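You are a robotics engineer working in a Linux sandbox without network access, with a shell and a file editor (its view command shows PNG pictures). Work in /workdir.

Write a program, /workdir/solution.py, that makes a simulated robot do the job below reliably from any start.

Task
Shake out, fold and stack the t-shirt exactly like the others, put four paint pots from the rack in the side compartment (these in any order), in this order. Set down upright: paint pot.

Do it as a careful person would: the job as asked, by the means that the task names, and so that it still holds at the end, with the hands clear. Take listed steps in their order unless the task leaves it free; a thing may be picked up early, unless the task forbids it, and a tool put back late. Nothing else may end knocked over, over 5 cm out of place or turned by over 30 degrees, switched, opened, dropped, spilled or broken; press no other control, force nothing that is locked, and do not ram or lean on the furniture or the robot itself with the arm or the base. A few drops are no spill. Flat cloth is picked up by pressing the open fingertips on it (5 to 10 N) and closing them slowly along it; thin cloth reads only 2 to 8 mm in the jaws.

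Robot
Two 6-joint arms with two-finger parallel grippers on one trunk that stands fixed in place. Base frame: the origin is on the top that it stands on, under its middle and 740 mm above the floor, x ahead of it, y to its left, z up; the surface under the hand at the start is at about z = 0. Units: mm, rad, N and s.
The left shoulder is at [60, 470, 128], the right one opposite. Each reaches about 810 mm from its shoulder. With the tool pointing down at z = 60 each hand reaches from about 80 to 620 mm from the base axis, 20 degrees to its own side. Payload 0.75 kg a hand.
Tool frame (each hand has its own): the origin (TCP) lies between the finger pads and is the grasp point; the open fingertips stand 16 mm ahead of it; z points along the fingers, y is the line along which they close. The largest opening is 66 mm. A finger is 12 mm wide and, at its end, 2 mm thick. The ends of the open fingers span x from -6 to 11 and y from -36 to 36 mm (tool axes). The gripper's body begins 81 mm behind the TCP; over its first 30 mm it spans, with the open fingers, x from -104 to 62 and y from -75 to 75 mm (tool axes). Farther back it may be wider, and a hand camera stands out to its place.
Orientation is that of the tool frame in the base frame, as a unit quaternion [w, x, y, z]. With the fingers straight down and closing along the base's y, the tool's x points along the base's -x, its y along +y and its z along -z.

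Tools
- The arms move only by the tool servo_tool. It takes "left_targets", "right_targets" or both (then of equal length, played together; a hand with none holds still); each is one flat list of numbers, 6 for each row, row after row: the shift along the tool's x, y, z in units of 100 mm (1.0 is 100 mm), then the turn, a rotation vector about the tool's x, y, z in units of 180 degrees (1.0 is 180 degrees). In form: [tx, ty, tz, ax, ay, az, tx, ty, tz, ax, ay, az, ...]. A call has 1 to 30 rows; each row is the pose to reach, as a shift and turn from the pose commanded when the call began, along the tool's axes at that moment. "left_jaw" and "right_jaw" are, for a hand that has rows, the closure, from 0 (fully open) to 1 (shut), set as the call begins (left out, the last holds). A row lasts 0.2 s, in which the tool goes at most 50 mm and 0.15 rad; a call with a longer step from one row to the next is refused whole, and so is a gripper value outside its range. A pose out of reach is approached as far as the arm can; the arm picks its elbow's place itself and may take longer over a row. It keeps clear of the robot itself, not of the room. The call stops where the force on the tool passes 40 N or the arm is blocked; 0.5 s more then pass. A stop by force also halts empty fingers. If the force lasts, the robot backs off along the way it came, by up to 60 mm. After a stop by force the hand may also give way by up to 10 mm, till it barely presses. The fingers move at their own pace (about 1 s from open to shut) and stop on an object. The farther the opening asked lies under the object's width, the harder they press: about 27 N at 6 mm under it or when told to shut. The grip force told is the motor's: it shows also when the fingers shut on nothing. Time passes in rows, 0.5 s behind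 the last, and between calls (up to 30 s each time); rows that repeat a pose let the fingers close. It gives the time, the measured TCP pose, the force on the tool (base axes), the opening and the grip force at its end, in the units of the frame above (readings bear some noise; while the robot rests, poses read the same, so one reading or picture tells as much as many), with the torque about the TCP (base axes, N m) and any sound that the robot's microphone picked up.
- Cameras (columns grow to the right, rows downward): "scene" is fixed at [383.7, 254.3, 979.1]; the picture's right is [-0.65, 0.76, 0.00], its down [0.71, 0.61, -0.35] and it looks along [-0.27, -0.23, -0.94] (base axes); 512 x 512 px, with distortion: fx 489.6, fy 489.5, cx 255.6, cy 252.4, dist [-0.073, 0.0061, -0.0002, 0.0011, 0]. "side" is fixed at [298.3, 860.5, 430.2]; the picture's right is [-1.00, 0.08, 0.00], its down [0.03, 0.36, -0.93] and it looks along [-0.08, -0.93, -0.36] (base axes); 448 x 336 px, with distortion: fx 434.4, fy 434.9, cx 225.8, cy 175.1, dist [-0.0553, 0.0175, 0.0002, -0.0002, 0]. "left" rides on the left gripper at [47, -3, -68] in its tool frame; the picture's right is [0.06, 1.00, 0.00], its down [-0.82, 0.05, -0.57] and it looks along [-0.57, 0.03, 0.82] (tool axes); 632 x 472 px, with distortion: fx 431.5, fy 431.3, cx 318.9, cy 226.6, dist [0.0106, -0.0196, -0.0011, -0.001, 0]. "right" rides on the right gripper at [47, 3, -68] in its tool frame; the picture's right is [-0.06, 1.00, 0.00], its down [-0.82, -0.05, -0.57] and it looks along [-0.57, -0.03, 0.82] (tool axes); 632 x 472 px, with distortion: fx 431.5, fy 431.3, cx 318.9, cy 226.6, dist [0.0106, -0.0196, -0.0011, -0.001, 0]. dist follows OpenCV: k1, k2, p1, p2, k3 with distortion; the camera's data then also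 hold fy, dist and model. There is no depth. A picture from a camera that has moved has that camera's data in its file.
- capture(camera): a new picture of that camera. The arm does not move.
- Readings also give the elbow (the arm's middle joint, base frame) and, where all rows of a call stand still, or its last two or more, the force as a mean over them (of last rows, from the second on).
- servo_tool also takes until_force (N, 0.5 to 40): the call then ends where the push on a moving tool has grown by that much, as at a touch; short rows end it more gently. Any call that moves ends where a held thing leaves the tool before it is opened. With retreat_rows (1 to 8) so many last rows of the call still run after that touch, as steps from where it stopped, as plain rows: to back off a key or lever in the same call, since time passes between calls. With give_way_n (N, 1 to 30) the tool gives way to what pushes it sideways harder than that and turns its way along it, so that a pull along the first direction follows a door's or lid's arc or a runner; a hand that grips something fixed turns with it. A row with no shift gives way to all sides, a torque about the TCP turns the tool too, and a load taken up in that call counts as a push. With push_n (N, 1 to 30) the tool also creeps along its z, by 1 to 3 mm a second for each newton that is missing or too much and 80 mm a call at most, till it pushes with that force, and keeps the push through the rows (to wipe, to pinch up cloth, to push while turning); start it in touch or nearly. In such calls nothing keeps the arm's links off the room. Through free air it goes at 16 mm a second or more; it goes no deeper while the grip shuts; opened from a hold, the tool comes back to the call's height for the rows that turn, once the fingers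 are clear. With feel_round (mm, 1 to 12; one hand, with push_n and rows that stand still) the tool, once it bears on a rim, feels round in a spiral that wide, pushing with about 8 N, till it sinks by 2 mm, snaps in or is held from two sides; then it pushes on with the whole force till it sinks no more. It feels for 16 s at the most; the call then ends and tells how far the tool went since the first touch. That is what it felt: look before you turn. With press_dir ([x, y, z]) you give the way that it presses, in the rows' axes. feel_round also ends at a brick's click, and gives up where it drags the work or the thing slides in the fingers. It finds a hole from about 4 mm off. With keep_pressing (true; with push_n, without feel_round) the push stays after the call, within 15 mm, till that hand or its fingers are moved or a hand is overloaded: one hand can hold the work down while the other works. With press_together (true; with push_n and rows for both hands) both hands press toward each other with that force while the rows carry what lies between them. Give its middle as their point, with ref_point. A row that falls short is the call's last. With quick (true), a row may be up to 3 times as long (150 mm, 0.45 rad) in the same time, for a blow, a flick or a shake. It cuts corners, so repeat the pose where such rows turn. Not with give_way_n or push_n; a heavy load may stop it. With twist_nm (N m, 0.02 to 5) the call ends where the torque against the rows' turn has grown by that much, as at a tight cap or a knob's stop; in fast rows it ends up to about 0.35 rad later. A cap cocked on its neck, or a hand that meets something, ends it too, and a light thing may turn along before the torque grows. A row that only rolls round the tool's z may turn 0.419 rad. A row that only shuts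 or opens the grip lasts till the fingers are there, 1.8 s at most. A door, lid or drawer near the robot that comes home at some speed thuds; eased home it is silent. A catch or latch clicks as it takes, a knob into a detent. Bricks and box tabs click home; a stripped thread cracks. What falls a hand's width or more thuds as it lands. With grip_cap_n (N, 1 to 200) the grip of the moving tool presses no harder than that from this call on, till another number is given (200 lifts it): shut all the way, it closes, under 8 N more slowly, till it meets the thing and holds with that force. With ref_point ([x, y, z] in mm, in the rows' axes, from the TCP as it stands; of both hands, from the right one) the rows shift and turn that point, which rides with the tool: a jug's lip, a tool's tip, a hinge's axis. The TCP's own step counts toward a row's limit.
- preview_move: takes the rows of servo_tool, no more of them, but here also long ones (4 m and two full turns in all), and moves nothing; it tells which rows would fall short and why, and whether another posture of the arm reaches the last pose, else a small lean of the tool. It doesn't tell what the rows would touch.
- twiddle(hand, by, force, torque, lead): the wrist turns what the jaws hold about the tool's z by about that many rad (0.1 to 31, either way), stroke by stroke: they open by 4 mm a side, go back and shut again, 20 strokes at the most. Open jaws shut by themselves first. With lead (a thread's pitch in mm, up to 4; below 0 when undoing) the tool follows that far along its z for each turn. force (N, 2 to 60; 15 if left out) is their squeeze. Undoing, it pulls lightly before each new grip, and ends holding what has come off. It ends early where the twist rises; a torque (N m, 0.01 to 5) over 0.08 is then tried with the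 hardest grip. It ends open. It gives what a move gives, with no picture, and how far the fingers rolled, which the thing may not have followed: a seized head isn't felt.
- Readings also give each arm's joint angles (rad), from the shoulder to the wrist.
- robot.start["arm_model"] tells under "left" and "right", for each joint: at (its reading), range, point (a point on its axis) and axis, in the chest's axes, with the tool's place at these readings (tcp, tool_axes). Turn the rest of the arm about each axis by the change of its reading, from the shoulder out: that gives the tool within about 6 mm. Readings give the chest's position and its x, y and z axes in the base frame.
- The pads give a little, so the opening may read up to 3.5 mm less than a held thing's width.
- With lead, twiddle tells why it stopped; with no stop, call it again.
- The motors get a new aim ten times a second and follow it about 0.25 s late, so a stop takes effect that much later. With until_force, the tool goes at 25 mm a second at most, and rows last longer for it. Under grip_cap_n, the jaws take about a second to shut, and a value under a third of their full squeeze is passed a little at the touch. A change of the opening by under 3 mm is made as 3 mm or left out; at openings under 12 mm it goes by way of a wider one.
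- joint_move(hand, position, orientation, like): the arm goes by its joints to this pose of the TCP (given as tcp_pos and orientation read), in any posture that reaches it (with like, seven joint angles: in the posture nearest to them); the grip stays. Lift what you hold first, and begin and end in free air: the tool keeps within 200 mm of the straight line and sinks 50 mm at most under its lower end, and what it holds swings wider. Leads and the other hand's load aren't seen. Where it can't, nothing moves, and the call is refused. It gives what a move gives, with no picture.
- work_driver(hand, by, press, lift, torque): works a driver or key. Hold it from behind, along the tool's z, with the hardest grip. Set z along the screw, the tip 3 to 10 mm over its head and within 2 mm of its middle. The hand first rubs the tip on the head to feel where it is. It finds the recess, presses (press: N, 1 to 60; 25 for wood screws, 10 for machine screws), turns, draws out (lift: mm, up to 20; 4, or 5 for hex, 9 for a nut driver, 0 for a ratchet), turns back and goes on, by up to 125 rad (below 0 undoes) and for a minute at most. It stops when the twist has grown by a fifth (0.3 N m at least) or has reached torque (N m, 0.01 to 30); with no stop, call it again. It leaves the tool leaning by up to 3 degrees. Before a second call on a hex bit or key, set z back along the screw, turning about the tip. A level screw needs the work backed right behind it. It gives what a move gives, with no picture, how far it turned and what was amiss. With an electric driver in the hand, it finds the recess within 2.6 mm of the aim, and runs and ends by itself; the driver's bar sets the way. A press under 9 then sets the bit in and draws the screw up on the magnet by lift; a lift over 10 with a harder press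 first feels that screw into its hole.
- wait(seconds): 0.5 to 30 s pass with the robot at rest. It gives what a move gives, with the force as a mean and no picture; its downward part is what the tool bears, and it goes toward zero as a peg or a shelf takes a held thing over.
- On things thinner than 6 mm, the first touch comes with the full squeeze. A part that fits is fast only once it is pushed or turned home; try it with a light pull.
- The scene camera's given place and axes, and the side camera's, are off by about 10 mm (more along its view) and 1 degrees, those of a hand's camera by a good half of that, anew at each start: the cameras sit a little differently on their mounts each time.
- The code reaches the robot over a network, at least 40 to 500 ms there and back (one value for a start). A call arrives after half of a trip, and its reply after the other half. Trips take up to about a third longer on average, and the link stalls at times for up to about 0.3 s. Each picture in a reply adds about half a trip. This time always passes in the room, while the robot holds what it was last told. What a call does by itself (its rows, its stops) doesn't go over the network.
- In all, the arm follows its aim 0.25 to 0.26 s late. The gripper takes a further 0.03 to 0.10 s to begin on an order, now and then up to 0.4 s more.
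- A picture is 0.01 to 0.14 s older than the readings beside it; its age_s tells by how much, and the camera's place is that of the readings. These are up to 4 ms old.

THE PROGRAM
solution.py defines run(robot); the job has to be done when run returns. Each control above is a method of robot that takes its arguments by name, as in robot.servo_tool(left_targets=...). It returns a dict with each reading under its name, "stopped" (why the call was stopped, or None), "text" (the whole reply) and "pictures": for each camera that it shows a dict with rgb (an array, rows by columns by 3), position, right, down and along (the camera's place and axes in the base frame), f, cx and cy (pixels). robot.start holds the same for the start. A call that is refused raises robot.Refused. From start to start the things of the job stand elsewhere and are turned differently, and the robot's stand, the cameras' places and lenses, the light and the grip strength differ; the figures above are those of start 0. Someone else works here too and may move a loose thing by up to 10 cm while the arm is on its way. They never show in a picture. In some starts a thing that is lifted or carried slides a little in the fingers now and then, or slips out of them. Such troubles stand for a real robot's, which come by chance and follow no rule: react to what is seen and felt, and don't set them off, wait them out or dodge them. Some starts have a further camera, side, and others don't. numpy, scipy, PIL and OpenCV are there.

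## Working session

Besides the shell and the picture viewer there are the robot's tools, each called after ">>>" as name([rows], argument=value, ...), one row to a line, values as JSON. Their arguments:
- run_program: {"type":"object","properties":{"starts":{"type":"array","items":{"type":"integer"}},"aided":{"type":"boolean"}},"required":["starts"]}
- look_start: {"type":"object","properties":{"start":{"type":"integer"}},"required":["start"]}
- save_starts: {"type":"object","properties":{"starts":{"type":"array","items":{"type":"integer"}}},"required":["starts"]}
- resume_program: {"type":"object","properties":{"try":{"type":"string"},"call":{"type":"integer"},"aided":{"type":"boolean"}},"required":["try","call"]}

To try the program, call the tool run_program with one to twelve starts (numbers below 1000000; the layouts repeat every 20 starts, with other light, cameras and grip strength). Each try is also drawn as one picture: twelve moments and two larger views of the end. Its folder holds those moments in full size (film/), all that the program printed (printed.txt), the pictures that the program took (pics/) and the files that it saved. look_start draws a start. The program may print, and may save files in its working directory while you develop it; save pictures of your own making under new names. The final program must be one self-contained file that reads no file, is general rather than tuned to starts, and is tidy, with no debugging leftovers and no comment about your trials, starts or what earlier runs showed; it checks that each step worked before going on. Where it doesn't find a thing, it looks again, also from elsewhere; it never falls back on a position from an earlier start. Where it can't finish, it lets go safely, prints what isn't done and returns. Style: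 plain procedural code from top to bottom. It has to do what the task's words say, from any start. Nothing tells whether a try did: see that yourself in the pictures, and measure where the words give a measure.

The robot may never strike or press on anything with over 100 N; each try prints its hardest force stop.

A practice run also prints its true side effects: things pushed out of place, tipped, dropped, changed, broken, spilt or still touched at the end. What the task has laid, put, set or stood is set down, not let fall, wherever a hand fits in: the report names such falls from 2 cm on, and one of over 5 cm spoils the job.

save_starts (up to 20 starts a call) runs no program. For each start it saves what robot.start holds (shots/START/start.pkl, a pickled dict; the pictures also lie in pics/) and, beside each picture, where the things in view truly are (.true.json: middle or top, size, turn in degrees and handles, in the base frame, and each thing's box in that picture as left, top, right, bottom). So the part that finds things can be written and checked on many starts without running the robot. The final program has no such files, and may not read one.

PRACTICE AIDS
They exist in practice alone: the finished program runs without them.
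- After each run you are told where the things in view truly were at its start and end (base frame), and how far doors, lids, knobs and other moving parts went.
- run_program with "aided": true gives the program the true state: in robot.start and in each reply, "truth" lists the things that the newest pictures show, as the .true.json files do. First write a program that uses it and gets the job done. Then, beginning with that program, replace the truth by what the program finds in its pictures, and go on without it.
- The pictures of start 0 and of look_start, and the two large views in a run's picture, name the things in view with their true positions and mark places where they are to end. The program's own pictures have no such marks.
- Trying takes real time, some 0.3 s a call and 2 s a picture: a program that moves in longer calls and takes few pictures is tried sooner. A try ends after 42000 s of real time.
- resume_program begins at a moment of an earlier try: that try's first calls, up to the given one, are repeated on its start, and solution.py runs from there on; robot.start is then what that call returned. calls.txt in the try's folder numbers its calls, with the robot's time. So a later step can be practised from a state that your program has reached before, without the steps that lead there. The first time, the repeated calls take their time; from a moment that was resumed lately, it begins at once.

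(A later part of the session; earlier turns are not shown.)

View /workdir/v/a.png

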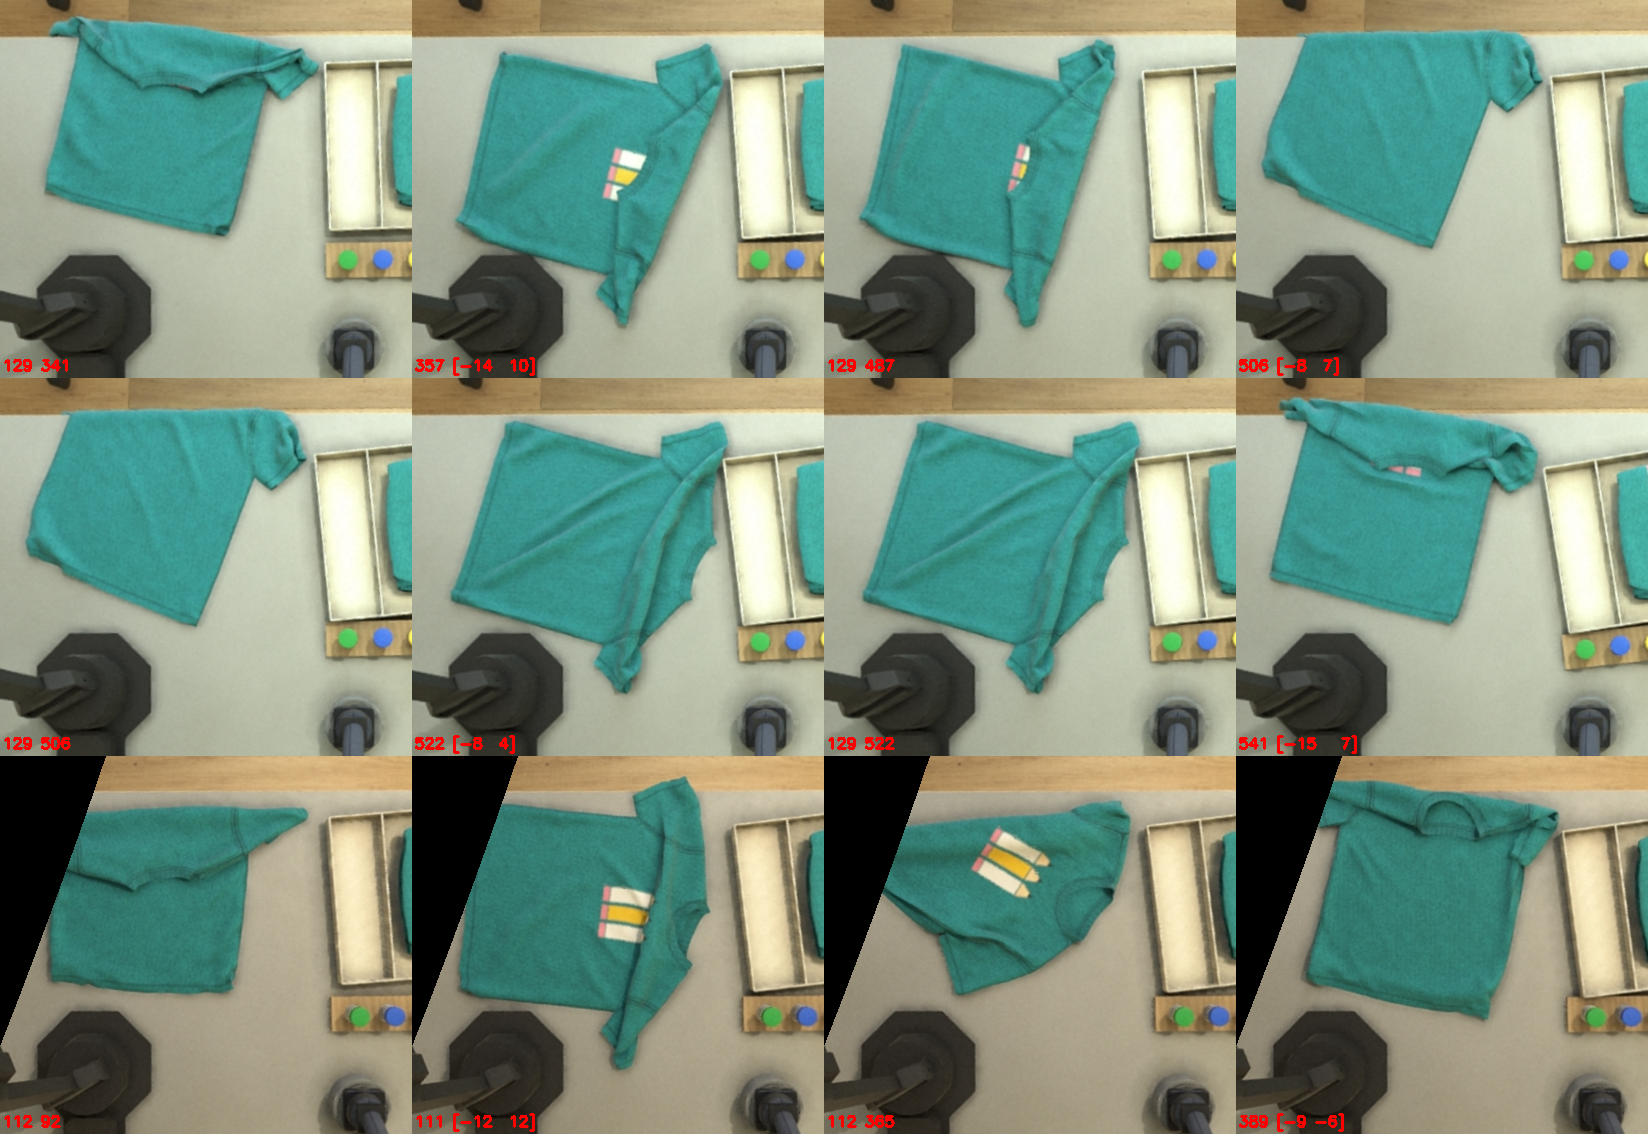

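```bash
cd /workdir && md5sum solution.py final_050.py && wc -l solution.py && ls parts && diff -r parts parts_050 && echo same
```

```text
b0cae94b7ceb9ce9db612e01c673f5c5  solution.py
b0cae94b7ceb9ce9db612e01c673f5c5  final_050.py
1420 solution.py
a_head.py
b_cam.py
c_shirt.py
d_box.py
e_motion.py
f_cloth.py
g_spread.py
h_fold.py
i_pots.py
z_run.py
same
```

```bash
cd /workdir && cat parts/h_fold.py
```

```text
# ---------------------------------------------------------------- folding and stacking

UPPER_HALF = 231  # from the neck to a good fold
# Where the left and the right hand pass while stacking: in from the pile's near edge, and above the pile.
STACK_PATH = [((-97, 400), (-97, 400)), ((10, 327), (70, 355)), ((194, 164), (261, 208)),
              ((148, 75), (178, 90)), ((25, 28), (23, 30))]
PATS = [(-80, -75), (-80, 85), (-80, 0), (78, -50), (78, 55), (86, 5)]


def fold_in_half(mask, printed, frame):
    """Lifts the shirt by the middle of both sides and draws it down again with its lower half underneath."""
    # A print that is partly covered or rumpled lies lower than it would on a flat shirt.
    line = state["fold_line"] + np.interp(area(printed), [8000, 10000], [-10, 0])
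    places = np.arange(20, 110, 15)
    sides = np.array([line, 1]) @ np.polyfit(places, extent(mask, frame, 0, places), 1)
    right, left = placed(frame, np.c_[sides + [16, -16], [line, line]])
    log('  F hold', frame, right, left, round(radius('right', right)), [round(line, 1)])  # DBG
    pinch({"right": aimed("right", right, frame[2] + 90), "left": aimed("left", left, frame[2] + 90)})
    angle, span, _ = hold_line()
    carry((*right, 150, angle, span - 8), (450, 115, 330, 84, span + 4), step=36)
    span += 4
    shake(*HANDS, depth=45)
    carry((612, 58, 270, 86, span), (612, 58, 185, 86, span), step=36)
    carry((555, 115, 175, 86, span), (400, 128, 90, 85, span), (205, 138, 32, 84, span), step=36)
    let_go(*HANDS, width=34)


def measure_half():
    """The halved shirt's silhouette, the frame at the middle of its fold and the neck's distance from it."""
    mask, _, printed = survey()
    if area(printed) < 7000:
        raise Setback("the shirt was not folded in half")
    frame = squared(mask, np.r_[GRID[mask].mean(0), 174])
    return mask, frame, PRINT_TO_NECK - np.percentile(local(frame, GRID[printed])[:, 1], 0.5)


def folded_evenly(mask, frame, neck):
    """Whether the halved shirt has its full width, with the hem just showing beside the near shoulder."""
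    width = np.diff(extent(mask, frame, 0, [-20])[0])[0]
    length = -extent(mask, frame, 1, np.arange(-135, 136, 27))[:, 0]
    log('HALF', frame, round(neck), round(width), np.int32(length[::2]))  # DBG
    return abs(width - 350) < 30 and 220 < neck < 240 and -20 < length[0] - neck < 22 and length.max() < 258


def reopen(mask, frame, neck):
    """Lifts the halved shirt by its shoulders and lays it open again."""
    pinches = by_shoulders(mask, np.r_[placed(frame, [0, -neck]), frame[2]], -1)
    if pinches:
        pinch(pinches)
        lay_by_shoulders()


def take_half(mask, frame, neck):
    """Pinches the halved shirt at both ends of its near fold line; lets go again unless every layer is caught."""
    top, bottom = extent(mask, frame, 1, [-101])[0, 0], extent(mask, frame, 1, [-86])[0, 1]
    # The hem ends beyond the shoulder or short of it; the left hand has to gather both.
    gather = np.clip(max(7 - top - neck, 2 * (neck - UPPER_HALF)) + 24, 30, 50)
    width = min(66, gather + 20)
    left, right = placed(frame, [[-101, top + width / 2 - 5], [-86, bottom - state["fold_inset"]]])
    try:
        pinch({"right": (*right, azimuth("right", right) - 162), "left": (*left, frame[2] - 270)},
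              sweep=(width, (gather + 5 - width / 2) * toward(frame[2])))
        log('  P hold', round(top), round(gather), opening('left'), opening('right'), right, left, round(hold_line()[1]), round(np.linalg.norm(tcp('left') - tcp('right'))))  # DBG
        if opening("left") < 3.4 or opening("right") < 1.9:
            raise Setback("the fingers missed a layer")
    except Setback as setback:
        print("Trying again:", setback)
        log('SETBACK', setback)  # DBG
        recover()
        return False
    return True


def over_pile(span, left, right):
    """The station at which each hand is at its place of STACK_PATH."""
    pile, (aside, rise) = pile_frame(), np.subtract(right, left)
    length = np.sqrt(span ** 2 - aside ** 2 - rise ** 2)
    return (*placed(pile, state["stack_shift"] + [right[0] - PILE_HALF[0], length / 2 + 4]), PILE_TOP + right[1],
            pile[2] + 180 - heading([length, aside]), span, np.degrees(np.arcsin(rise / span)))


def lay_on_pile():
    """Lifts the halved shirt by its fold line and lays it on the pile to and fro, which turns both sides under."""
    angle, span, _ = hold_line()
    span += 8
    carry((*state["goal"]["right"][:2], 150, angle, span - 12), (260, 150, 400, angle + 20, span),
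          (330, 40, 450, 80, span), step=36)
    shake(*HANDS, depth=50)
    stations = [over_pile(span, *places) for places in STACK_PATH]
    for part in (stations[:1], stations[1:2], stations[2:3], stations[3:]):
        carry(*part, step=30)
    let_go(*HANDS, width=30)
    park()


def pat_down():
    """Flattens the ridges along the stacked shirt's side folds."""
    pile = pile_frame()
    for spot in placed(pile, PATS):
        place = np.r_[spot, PILE_TOP + 26]
        go({"right": [(*spot, 170, pile[2] + 90), place + [0, 0, 70], place + [0, 0, 40]]}, {"right": 25})
        press({"right": place})
        log('   pat', round(tcp('right')[2]))  # DBG
        go({"right": [place + [0, 0, 90]]})


def worst_fault():
    """Looks down on the stacked shirt and aims the next attempt by it; its worst fault, and how bad it is."""
    park()
    track_box(look("scene"))
    pile = pile_frame()
    go({"right": [(*placed(pile, [-5, 6]), 415, pile[2] - 90, -33)]})
    log('STACKED patted')  # DBG
    faults, offset = inspect_top(register_on_box(look("right")), pile)
    state["stack_shift"] = np.clip(state["stack_shift"] - 0.6 * offset, -9, 9)
    if faults.get("creased", 0) > 1:
        state["fold_inset"] = 9
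    return max(faults.items(), key=lambda fault: fault[1])


def fold_and_stack():
    """One attempt at the shirt, from wherever it lies; whether it has come onto the pile."""
    fold_in_half(*spread_shirt())
    half = measure_half()
    even = folded_evenly(*half)
    if even and take_half(*half):
        lay_on_pile()
        log('STACKED'); look('scene')  # DBG
        pat_down()
        return True
    if not even:
        state["fold_line"] += np.clip((UPPER_HALF - half[2]) / 2, -8, 8)
    reopen(*measure_half())
    return False
```

```bash
cd /workdir && sed -n 1,520p solution.py
```

```text
"""Shake out, fold and stack the t-shirt, then put the four paint pots in the side compartment.

Lengths are in mm in the base frame, headings in degrees from +x toward +y.
"""
import re
from itertools import product

import cv2
import numpy as np
from scipy import ndimage
from scipy.optimize import least_squares
from scipy.spatial.transform import Rotation

HANDS = ("left", "right")
SHOULDER = {"left": np.array([60.0, 470, 128]), "right": np.array([60.0, -470, 128])}
TABLE_EDGE = 560
TIME_ALLOWED, TIME_PER_FOLD = 2400, 700  # seconds: for the shirt, and for one attempt at it

# What the steps share: the last readings, each hand's commanded pose and goal, the corrections (mm) that a fold
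# which came out badly leaves for the next one, and later the cameras' mounting errors and the box's frame.
state = {"reading": {}, "command": {}, "goal": {}, "fold_line": -1.0, "fold_inset": 13, "stack_shift": np.zeros(2)}


class Setback(Exception):
    """A step did not go as planned."""


# ---------------------------------------------------------------- plane geometry

def unit(vector):
    return vector / max(np.linalg.norm(vector), 1e-9)


def heading(vector):
    return np.degrees(np.arctan2(vector[1], vector[0]))


def toward(angle):
    return np.array([np.cos(np.radians(angle)), np.sin(np.radians(angle))])


def wrap(angle, period=360):
    return (angle + period / 2) % period - period / 2


def azimuth(hand, point):
    return heading(np.asarray(point)[:2] - SHOULDER[hand][:2])


def radius(hand, point):
    return np.linalg.norm(np.asarray(point)[:2] - SHOULDER[hand][:2])


def axes(angle):
    """Rows: the direction across a heading (to its right) and the direction along it."""
    return np.array([toward(angle - 90), toward(angle)])


def placed(frame, points):
    """Base-frame places of (across, along) points of a frame (x, y, heading)."""
    return frame[:2] + np.asarray(points, float) @ axes(frame[2])


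def local(frame, points):
    return (points - frame[:2]) @ axes(frame[2]).T


# ---------------------------------------------------------------- cameras

CELL = 2.0
GRID = np.stack(np.meshgrid(np.arange(-160, 660, CELL), np.arange(-440, 860, CELL), indexing="ij"), -1)
PLATE_RADIUS, PLATE_TOP = 102.3, 8.0


def at_height(points, z):
    return np.concatenate([points, np.full(np.shape(points)[:-1] + (1,), z)], -1)


def project(camera, points):
    offset = points - camera["position"]
    depth = np.maximum(offset @ camera["along"], 1.0)
    x, y = offset @ camera["right"] / depth, offset @ camera["down"] / depth
    k1, k2, p1, p2, k3 = camera["dist"]
    r2 = np.minimum(x * x + y * y, 1.5)
    gain = 1 + k1 * r2 + k2 * r2 ** 2 + k3 * r2 ** 3
    u = x * gain + 2 * p1 * x * y + p2 * (r2 + 2 * x * x)
    v = y * gain + p1 * (r2 + 2 * y * y) + 2 * p2 * x * y
    return np.stack([camera["f"] * u + camera["cx"], camera["fy"] * v + camera["cy"]], -1)


def unproject(camera, pixels, z):
    matrix = np.array([[camera["f"], 0, camera["cx"]], [0, camera["fy"], camera["cy"]], [0, 0, 1]])
    pixels = np.asarray(pixels, float).reshape(-1, 1, 2)
    flat = cv2.undistortPoints(pixels, matrix, np.asarray(camera["dist"], float))[:, 0]
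    rays = flat[:, :1] * camera["right"] + flat[:, 1:] * camera["down"] + camera["along"]
    return (camera["position"] + rays * (z - camera["position"][2]) / rays[:, 2:])[:, :2]


def corrected(camera, fix):
    """The camera shifted by fix[:3] and turned by the rotation vector fix[3:]."""
    turn = Rotation.from_rotvec(fix[3:]).as_matrix()
    turned = {name: turn @ camera[name] for name in ("right", "down", "along")}
    return {**camera, **turned, "position": camera["position"] + fix[:3]}


def sample(camera, image, points, outside=np.nan):
    pixels = project(camera, points)
    return ndimage.map_coordinates(image, [pixels[..., 1], pixels[..., 0]], order=1, cval=outside)


def on_grid(image, points):
    index = (points - GRID[0, 0]) / CELL
    return ndimage.map_coordinates(image, np.moveaxis(index, -1, 0), order=1, mode="nearest")


def brightness(camera):
    return np.log(camera["rgb"].mean(2) + 10)


def softened(gap, scale):
    """Residuals whose squares make a loss that tolerates outliers."""
    return np.sign(gap) * np.sqrt(np.log1p((gap / scale) ** 2))


def signed_distance(mask):
    return ndimage.distance_transform_edt(~mask) - ndimage.distance_transform_edt(mask)


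def calibrate_scene(camera):
    """The scene camera's mounting error, from the rims of the arms' octagonal base plates."""
    light = brightness(camera)
    angles = np.radians(np.repeat([-135, -90, -45, 0, 45, 90, 135], 9))
    normal = np.c_[np.cos(angles), np.sin(angles), 0 * angles]
    tangent = np.c_[-np.sin(angles), np.cos(angles), 0 * angles]
    octagon = PLATE_RADIUS * normal + np.tile(np.linspace(-32, 32, 9), 7)[:, None] * tangent
    rims = [octagon + [x, y, PLATE_TOP] for x, y, _ in SHOULDER.values()]
    shifts = np.array([[x, y, 0.0] for x in range(-70, 71, 2) for y in range(-70, 71, 2)])
    scores = []
    for rim in rims:
        at = rim + shifts[:, None]
        step = np.nan_to_num(sample(camera, light, at + 3 * normal) - sample(camera, light, at - 3 * normal))
        scores.append(np.clip(step, -0.5, 0.5).sum(1).reshape(71, 71))
    support = [ndimage.maximum_filter(score, 25) for score in scores]
    guess = np.vstack([rims[k] + shifts[np.argmax(scores[k] + support[1 - k])] for k in (0, 1)])
    rim, normal = np.vstack(rims), np.vstack([normal, normal])
    reach = np.arange(-6, 6.01, 0.25)
    fix = np.zeros(6)
    for scale in (3.0, 1.0, 1.0):
        seen = corrected(camera, fix)
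        level = sample(seen, light, guess[:, None] + reach[:, None] * normal[:, None])
        good = level[:, -1] - level[:, 0] > 0.4
        rise = np.clip(np.diff(np.exp(level[good]), axis=1), 0, None) ** 2
        offset = rise @ (reach[1:] - 0.125) / rise.sum(1)
        pixels = project(seen, guess[good] + offset[:, None] * normal[good])

        def misfit(trial):
            gap = (unproject(corrected(camera, trial), pixels, PLATE_TOP) - rim[good, :2]) * normal[good, :2]
            return np.r_[softened(gap.sum(1), scale), trial[:3] / [8, 8, 14], trial[3:] / np.radians(0.8)]

        fix = least_squares(misfit, fix, x_scale=[10] * 3 + [0.01] * 3).x
        guess = rim
    return fix


# ---------------------------------------------------------------- seeing the shirt

# The flat shirt in its own frame: across, and along from the middle of the neck toward the hem.
HALF = np.array([[174, 455], [180, 175], [216, 175], [273, 83], [57, -13], [30, 0]], float)
OUTLINE = np.vstack([HALF, HALF[::-1] * [-1, 1]])
HEM, SLEEVE = HALF[0], HALF[3]
CLOTH_TOP, PRINT_TO_NECK, PRINT_WIDTH = 4.0, 117.0, 92.0
HUES = {"green": (128, 28), "blue": (228, 22), "yellow": (54, 12), "red": (0, 15)}


def is_cloth(rgb):
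    red, green, blue = np.moveaxis(cv2.GaussianBlur(rgb, (3, 3), 0.6).astype(float), -1, 0)
    return (green - red > 0.25 * green + 4) & (blue - red > 0.2 * green) & (green > 0.85 * blue)


def colour_mask(camera, colour):
    """The pixels that have this colour, once the pale things in view are made grey."""
    rgb = camera["rgb"].astype(np.float32)
    pale = np.median(rgb[(rgb.min(2) > 0.7 * rgb.max(2)) & (rgb.max(2) > 80)], axis=0)
    hue, saturation, value = np.moveaxis(cv2.cvtColor(rgb / pale, cv2.COLOR_RGB2HSV), -1, 0)
    middle, spread = HUES[colour]
    return (np.abs(wrap(hue - middle)) < spread) & (saturation > 0.33) & (value > 0.25)


def classify(camera):
    """Per pixel: 1 for cloth, 0 where the dark robot hides the table, -1 for the rest."""
    cloth = ndimage.binary_opening(is_cloth(camera["rgb"]))
    light = camera["rgb"].mean(2)
    dark = ndimage.binary_opening((light < 0.5 * np.percentile(light, 70)) & ~cloth, iterations=3)
    return np.where(ndimage.binary_dilation(dark, iterations=3), 0.0, np.where(cloth, 1.0, -1.0))


def from_above(camera, labels):
    return sample(camera, labels, at_height(GRID, CLOTH_TOP), outside=0.0)


def area(mask):
    return mask.sum() * CELL ** 2


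def largest(mask):
    parts, count = ndimage.label(mask)
    return parts == 1 + np.argmax(np.bincount(parts.ravel(), minlength=count + 2)[1:])


def silhouette(view):
    """The loose shirt's cells in a view from above, with its print filled in."""
    cloth = (view > 0.02) & (GRID[..., 1] > -20)
    return largest(ndimage.binary_fill_holes(ndimage.binary_closing(cloth, iterations=3)))


def with_print(mask, yellow):
    """The silhouette without the notch that the print makes where it meets an edge."""
    if not mask.any():
        return mask
    hull = filled(cv2.convexHull(np.argwhere(mask).astype(np.int32))[:, 0], mask.shape)
    middle = largest(ndimage.binary_opening(yellow & hull & (GRID[..., 1] > 70), iterations=3))
    near = CELL * ndimage.distance_transform_edt(~middle) < 42
    return ndimage.binary_fill_holes(mask | (hull & near & middle.any()))


def rim_of(mask, known):
    """Points on the mask's edge, where that edge is really seen."""
    edge = mask & ~ndimage.binary_erosion(mask)
    return GRID[edge & ndimage.binary_erosion(known, iterations=4)]


def register(camera, labels, rim):
    """A hand camera corrected so that it sees the shirt's edge where the scene camera does."""
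    if len(rim) < 60:
        return camera
    points = at_height(rim[::3], CLOTH_TOP)
    distance = signed_distance(ndimage.binary_fill_holes(labels > 0))
    hidden = ndimage.binary_dilation(labels == 0, iterations=3).astype(float)

    def gaps(fix):
        trial = corrected(camera, fix)
        unseen = sample(trial, hidden, points, outside=1.0) > 0.5
        return np.where(unseen, 8.0, sample(trial, distance, points, outside=0.0))

    def misfit(fix, scale):
        return np.r_[0.3 * softened(gaps(fix), scale), fix[:3] / 7, fix[3:] / np.radians(3)]

    turns = np.radians(np.arange(-6, 6.1, 1.5))
    fix = min((np.r_[0, 0, 0, a, b, c] for a in turns for b in turns for c in turns),
              key=lambda trial: np.sum(misfit(trial, 10) ** 2))
    for scale in (6, 2):
        fix = least_squares(misfit, fix, x_scale=[10] * 3 + [0.01] * 3, args=(scale,)).x
    return corrected(camera, fix)


def combine(scene, hand):
    """From two cameras: the shirt's cells, the cells seen at all, and the cells of the print."""
    view = from_above(scene, classify(scene))
    known = ndimage.binary_erosion(ndimage.binary_closing(view != 0), iterations=2)
    labels = classify(hand)
    other = from_above(register(hand, labels, rim_of(silhouette(view), known)), labels)
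    both = np.where(known, view, other)
    mask = with_print(silhouette(both), from_above(scene, colour_mask(scene, "yellow") * 1.0) > 0.5)
    printed = largest(ndimage.binary_closing(ndimage.binary_opening(mask & (both < -0.5)), iterations=4))
    return mask, known | ndimage.binary_closing(other != 0), printed


def cut(polygon, normal, limit):
    """The polygon without what lies farther than limit along normal."""
    kept = []
    for a, b in zip(polygon, np.roll(polygon, -1, axis=0)):
        over_a, over_b = a @ normal - limit, b @ normal - limit
        if over_a <= 0:
            kept.append(a)
        if over_a * over_b < 0:
            kept.append(a + (b - a) * over_a / (over_a - over_b))
    return np.array(kept)


def filled(polygon, shape):
    """A mask of a polygon given in cell units."""
    corners = np.round(16 * polygon[:, ::-1]).astype(np.int32)
    return cv2.fillPoly(np.zeros(shape, np.uint8), [corners], 1, shift=4) > 0


def traced(polygon):
    """Evenly spaced points round a polygon."""
    closed = np.vstack([polygon, polygon[0]])
    length = np.r_[0, np.cumsum(np.linalg.norm(np.diff(closed, axis=0), axis=1))]
    steps = np.arange(0, length[-1], 8)
    return np.c_[np.interp(steps, length, closed[:, 0]), np.interp(steps, length, closed[:, 1])]


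def refine(mask, known, points, frame):
    """The frame near the given one that lays the points best on the silhouette's edge."""
    distance = CELL * signed_distance(mask)
    points = points[on_grid(known.astype(float), placed(frame, points)) > 0.5]
    for scale in (12, 4):
        frame = least_squares(lambda trial: softened(on_grid(distance, placed(trial, points)), scale),
                              frame, x_scale=[4, 4, 1]).x
    return frame


def match(mask, known, polygon, angles):
    """How well a polygon can cover the silhouette (overlap over union), and its frame."""
    size, half = 4 * CELL, 48
    coarse = np.pad(np.where(mask, 1.0, -1.0 * known)[::4, ::4], half, constant_values=-1).astype(np.float32)
    middle = (polygon.min(0) + polygon.max(0)) / 2
    best = (-np.inf, None)
    for angle in angles:
        kernel = filled((polygon - middle) @ axes(angle) / size + half, (2 * half + 1,) * 2)
        _, score, _, (column, row) = cv2.minMaxLoc(cv2.matchTemplate(coarse, kernel.astype(np.float32), cv2.TM_CCORR))
        if score > best[0]:
            best = (score, np.r_[GRID[4 * row, 4 * column] - middle @ axes(angle), angle])
    frame = refine(mask, known, traced(polygon), best[1])
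    model = filled((placed(frame, polygon) - GRID[0, 0]) / CELL, mask.shape)
    return (model & mask).sum() / max((mask | (model & known)).sum(), 1), frame


DIAGONAL = np.array([0.640, 0.769])
# The shapes that the shirt takes when it is laid down by two of its corners, with the least fit that counts.
SHAPES = {
    "open": (cut(OUTLINE, np.array([0.0, -1.0]), -55), 0.74),
    "by sleeve +1": (cut(OUTLINE, DIAGONAL, 225), 0.83),
    "by sleeve -1": (cut(OUTLINE, DIAGONAL * [-1, 1], 225), 0.83),
}


def recognise(mask, known, expected):
    """The name and frame of the shape that the silhouette has, among expected names and headings; else None twice."""
    if area(mask) < 85000:
        return None, None
    fits = {name: match(mask, known, SHAPES[name][0], range(angle - 25, angle + 26, 5))
            for name, angle in expected.items()}
    name = max(fits, key=lambda name: fits[name][0] - SHAPES[name][1])
    fit, frame = fits[name]
    return (name, frame) if fit > SHAPES[name][1] and abs(frame[2] - expected[name]) < 35 else (None, None)


def extent(mask, frame, axis, places):
    """The silhouette's two edges along one axis of a frame, near these places on the other axis."""
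    points = local(frame, GRID[mask])
    bands = [points[np.abs(points[:, 1 - axis] - place) < 5, axis] for place in places]
    return np.array([[band.min(), band.max()] if len(band) else [0, 0] for band in bands])


def squared(mask, frame):
    """The frame at the middle of the shirt's straight lower edge, square to it, near a frame that is roughly so."""
    places = np.array([-130, -110, -90, -70, 70, 90, 110, 130])
    slope, offset = np.polyfit(places, extent(mask, frame, 1, places)[:, 1], 1)
    frame = np.r_[placed(frame, [0, offset]), frame[2] + np.degrees(np.arctan(slope))]
    frame[:2] = placed(frame, [extent(mask, frame, 0, [-15, -25, -35]).mean(), 0])
    return frame


def waist_frame(mask, printed):
    """The frame at the print's lower edge if the shirt lies open and face up, hem toward the robot; else None."""
    if area(printed) < 4000:
        return None
    frame, places = np.r_[GRID[printed].mean(0), 175], np.arange(20, 150, 15)
    for _ in range(3):
        frame[:2] = placed(frame, [0, np.percentile(local(frame, GRID[printed])[:, 1], 99)])
        sides = extent(mask, frame, 0, places)
        slope, offset = np.polyfit(places, sides.mean(1), 1)
        frame = np.r_[placed(frame, [offset, 0]), frame[2] - np.degrees(np.arctan(slope))]
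    aside = local(frame, GRID[printed])[:, 0].mean()
    square = abs(wrap(frame[2] - 175)) < 22 and abs(aside) < 20 and np.abs(np.diff(sides) - 345).max() < 24
    return frame if square else None


# ---------------------------------------------------------------- seeing the pile, the box and the pots

PILE_HALF, PILE_IN_BOX, PILE_TOP = np.array([107.5, 122.0]), np.array([47.0, 4.0]), 45.0
BOX_HALF, BOX_RIM, DIVIDER = np.array([171.0, 146.0]), 30.0, -79.5
COMPARTMENT, COMPARTMENT_HALF = np.array([-125.25, 0]), np.array([45.75, 146.0])
POT_RADIUS, POT_HEIGHT = 16.5, 48.0
CORNERS = np.array([[1, 1], [1, -1], [-1, -1], [-1, 1]])


def find_pile(scene):
    """The pile's frame: its middle, heading from the collar toward the fold. None if it is hidden."""
    cloth = sample(scene, is_cloth(scene["rgb"]) * 1.0, at_height(GRID, 30.0), outside=0.0) > 0.5
    cloth &= GRID[..., 1] < 30
    cloth = largest(ndimage.binary_opening(ndimage.binary_closing(cloth, iterations=2), iterations=2))
    if area(cloth) < 25000:
        return None
    middle, size, angle = cv2.minAreaRect(GRID[cloth].astype(np.float32))
    if not all(195 < side < 290 for side in size):
        return None
    sides = traced(PILE_HALF * CORNERS)
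    sides = sides[np.min(np.abs(sides) - PILE_HALF, axis=1) < -25]
    return refine(cloth, np.ones_like(cloth), sides, np.r_[middle, wrap(angle, 90)])


def rim_lines():
    """Points along the box's rim and divider in its own frame, and the direction toward the pile at each."""
    steps = np.linspace(-0.9, 0.9, 25)
    lines = [np.c_[across + 0 * steps, BOX_HALF[1] * steps] for across in (-BOX_HALF[0], DIVIDER, BOX_HALF[0])]
    lines += [np.c_[BOX_HALF[0] * steps, along + 0 * steps] for along in (-BOX_HALF[1], BOX_HALF[1])]
    return np.vstack(lines), np.repeat([[1, 0], [1, 0], [-1, 0], [0, 1], [0, -1]], len(steps), axis=0)


RIM_LINES = rim_lines()


def rim_steps(camera, light, frame, lines=RIM_LINES):
    """By how much the box's rim in this frame is brighter than what lies inside it and outside it."""
    points, inward = lines
    points = at_height(placed(frame, [points + k * inward for k in (4, 0, -4)]), BOX_RIM)
    inner, on, outer = sample(camera, light, points)
    return on - inner, on - outer


def bare_light(camera):
    """A picture's brightness, left out where cloth or the robot is seen."""
    return np.where(ndimage.binary_dilation(classify(camera) >= 0), np.nan, brightness(camera))


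def rim_score(camera):
    """A function that tells how well a frame of the box lies on its bright rim and divider."""
    light = brightness(camera)
    return lambda frame: np.nan_to_num(np.clip(np.minimum(*rim_steps(camera, light, frame)), -0.05, 0.15)).mean()


def find_box(scene, pile):
    """The frame of the box round the pile; its side compartment lies at negative across."""
    def near_pile(x, y, angle):
        return np.r_[placed(np.r_[pile[:2] + [x, y], angle], -PILE_IN_BOX), angle]

    score, shifts = rim_score(scene), np.arange(-10, 11, 2)
    return max((near_pile(x, y, pile[2] + turn) for x in shifts for y in shifts for turn in np.arange(-8, 8.1, 0.75)),
               key=score)


def pile_frame():
    return np.r_[placed(state["box"], PILE_IN_BOX), state["box"][2]]


def gap_to_box(points):
    return np.linalg.norm(np.maximum(np.abs(local(state["box"], points)) - BOX_HALF, 0), axis=-1)


def track_box(scene):
    """Updates the box's frame and the y of its wall beside the free table, if this picture shows them."""
    pile = find_pile(scene)
    frames = [] if pile is None else [find_box(scene, pile)]
    if "box" in state:
        frames.append(find_box(scene, pile_frame()))
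    if frames:
        state["box"] = max(frames, key=rim_score(scene))
        state["wall"] = max(placed(state["box"], [-BOX_HALF[0], 100])[1], 20)


def register_on_box(camera):
    """A hand camera above the box, corrected so that it sees the rim where the scene camera does."""
    light = bare_light(camera)
    turns = np.radians(np.arange(-6, 6.1, 0.15))
    steps = [np.outer(turns, np.r_[0, 0, 0, axis, 0]) for axis in axes(state["box"][2])]
    steps += [np.outer(np.arange(-9, 10, 3), [0, 0, 1, 0, 0, 0]), np.outer(turns[::4] / 4, [0, 0, 0, 0, 0, 1])]

    def quality(fix):
        inner, outer = rim_steps(corrected(camera, fix), light, state["box"])
        score = np.nan_to_num(np.clip(inner, -0.1, 0.15)) + np.nan_to_num(np.clip(outer, -0.15, 0.1))
        return score.mean() - 0.5 * np.sum(fix[3:] ** 2)

    def improved(fix):
        for step in 2 * steps:
            fix = max(fix + step, key=quality)
        return fix

    guesses = [np.r_[0, 0, rise, 0, 0, turn] for rise in range(-30, 31, 6) for turn in turns[1::13]]
    fix = max(map(improved, guesses), key=quality)
    return corrected(camera, fix)


def crease_depth(camera, labels, pile):
    """How much darker than the cloth round it the worst crease across the top shirt's far lower quarter is."""
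    points = np.stack(np.meshgrid(np.arange(0, 160, CELL), np.arange(-20, 160, CELL), indexing="ij"), -1)
    points = at_height(placed(pile, points), PILE_TOP + 23)
    light = sample(camera, np.log(camera["rgb"][..., 1] + 10.0), points, outside=0.0)
    cloth = ndimage.binary_erosion(sample(camera, labels, points, outside=0.0) > 0.5, iterations=3)
    shade = np.where(cloth, ndimage.grey_closing(light, size=(1, 7)) - light, 0)
    return ndimage.uniform_filter(ndimage.maximum_filter(shade, (1, 3)), (13, 1), mode="constant").max()


def inspect_top(camera, pile):
    """From a picture taken above the pile: the top shirt's faults, as shares of what is allowed, and its offset."""
    points, labels = local(pile, GRID), classify(camera)
    edge, top = (sample(camera, labels, at_height(GRID, PILE_TOP + rise), outside=0.0) for rise in (10, 28))
    outline = points[largest(ndimage.binary_opening(edge > 0.5, iterations=2))]
    inside = np.all(np.abs(points) < PILE_HALF - [20, 22], axis=-1)
    printed = points[largest(ndimage.binary_closing(ndimage.binary_opening((top < -0.5) & inside), iterations=4))]
    if min(len(outline), len(printed)) < 500:
        return {"print hidden": np.inf}, np.zeros(2)
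    tips = np.percentile(printed[:, 1], 0.5)
    pencils = printed[(printed[:, 1] > tips + 30) & (printed[:, 1] < tips + 85)]
    middle, slant = pencils[:, 0].mean(), np.polyfit(pencils[:, 1], pencils[:, 0], 1)[0]
    faults = {"sticks out": (np.abs(outline).max(0) - PILE_HALF).max() / 15,
              "length": abs(tips - PRINT_TO_NECK + PILE_HALF[1]) / 22,
              "off the middle": max(abs(middle), abs(middle - slant * PRINT_TO_NECK)) / 22,
              "askew": abs(slant) / 0.2,
              "bunched": abs(len(pencils) * CELL ** 2 / 55 - PRINT_WIDTH) / 12,
              "creased": crease_depth(camera, labels, pile) / 0.15}
    return faults, np.percentile(outline, [3, 97], axis=0).mean(0)


def compartment_offset(camera, box, slot):
    """How far across from its expected place a hand camera above a slot sees the side compartment, or None."""
    light = bare_light(camera)
    walls = np.array([[side * COMPARTMENT_HALF[0], along] for side in (-1, 1) for along in range(-60, 11, 5)])

    def quality(trial):
        shift, turn, rise = trial
        frame = np.r_[placed(box, COMPARTMENT + [shift, slot]), box[2] + turn]
        steps = rim_steps(corrected(camera, np.r_[0, 0, rise, 0, 0, 0]), light, frame, (walls, np.array([1, 0])))
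        return np.nan_to_num(np.clip(steps, -0.1, 0.12)).mean()

    best = max(product(range(-26, 27), np.arange(-9, 10, 1.5), range(-12, 13, 3)), key=quality)
    return best[0] if quality(best) > 0.035 else None
```

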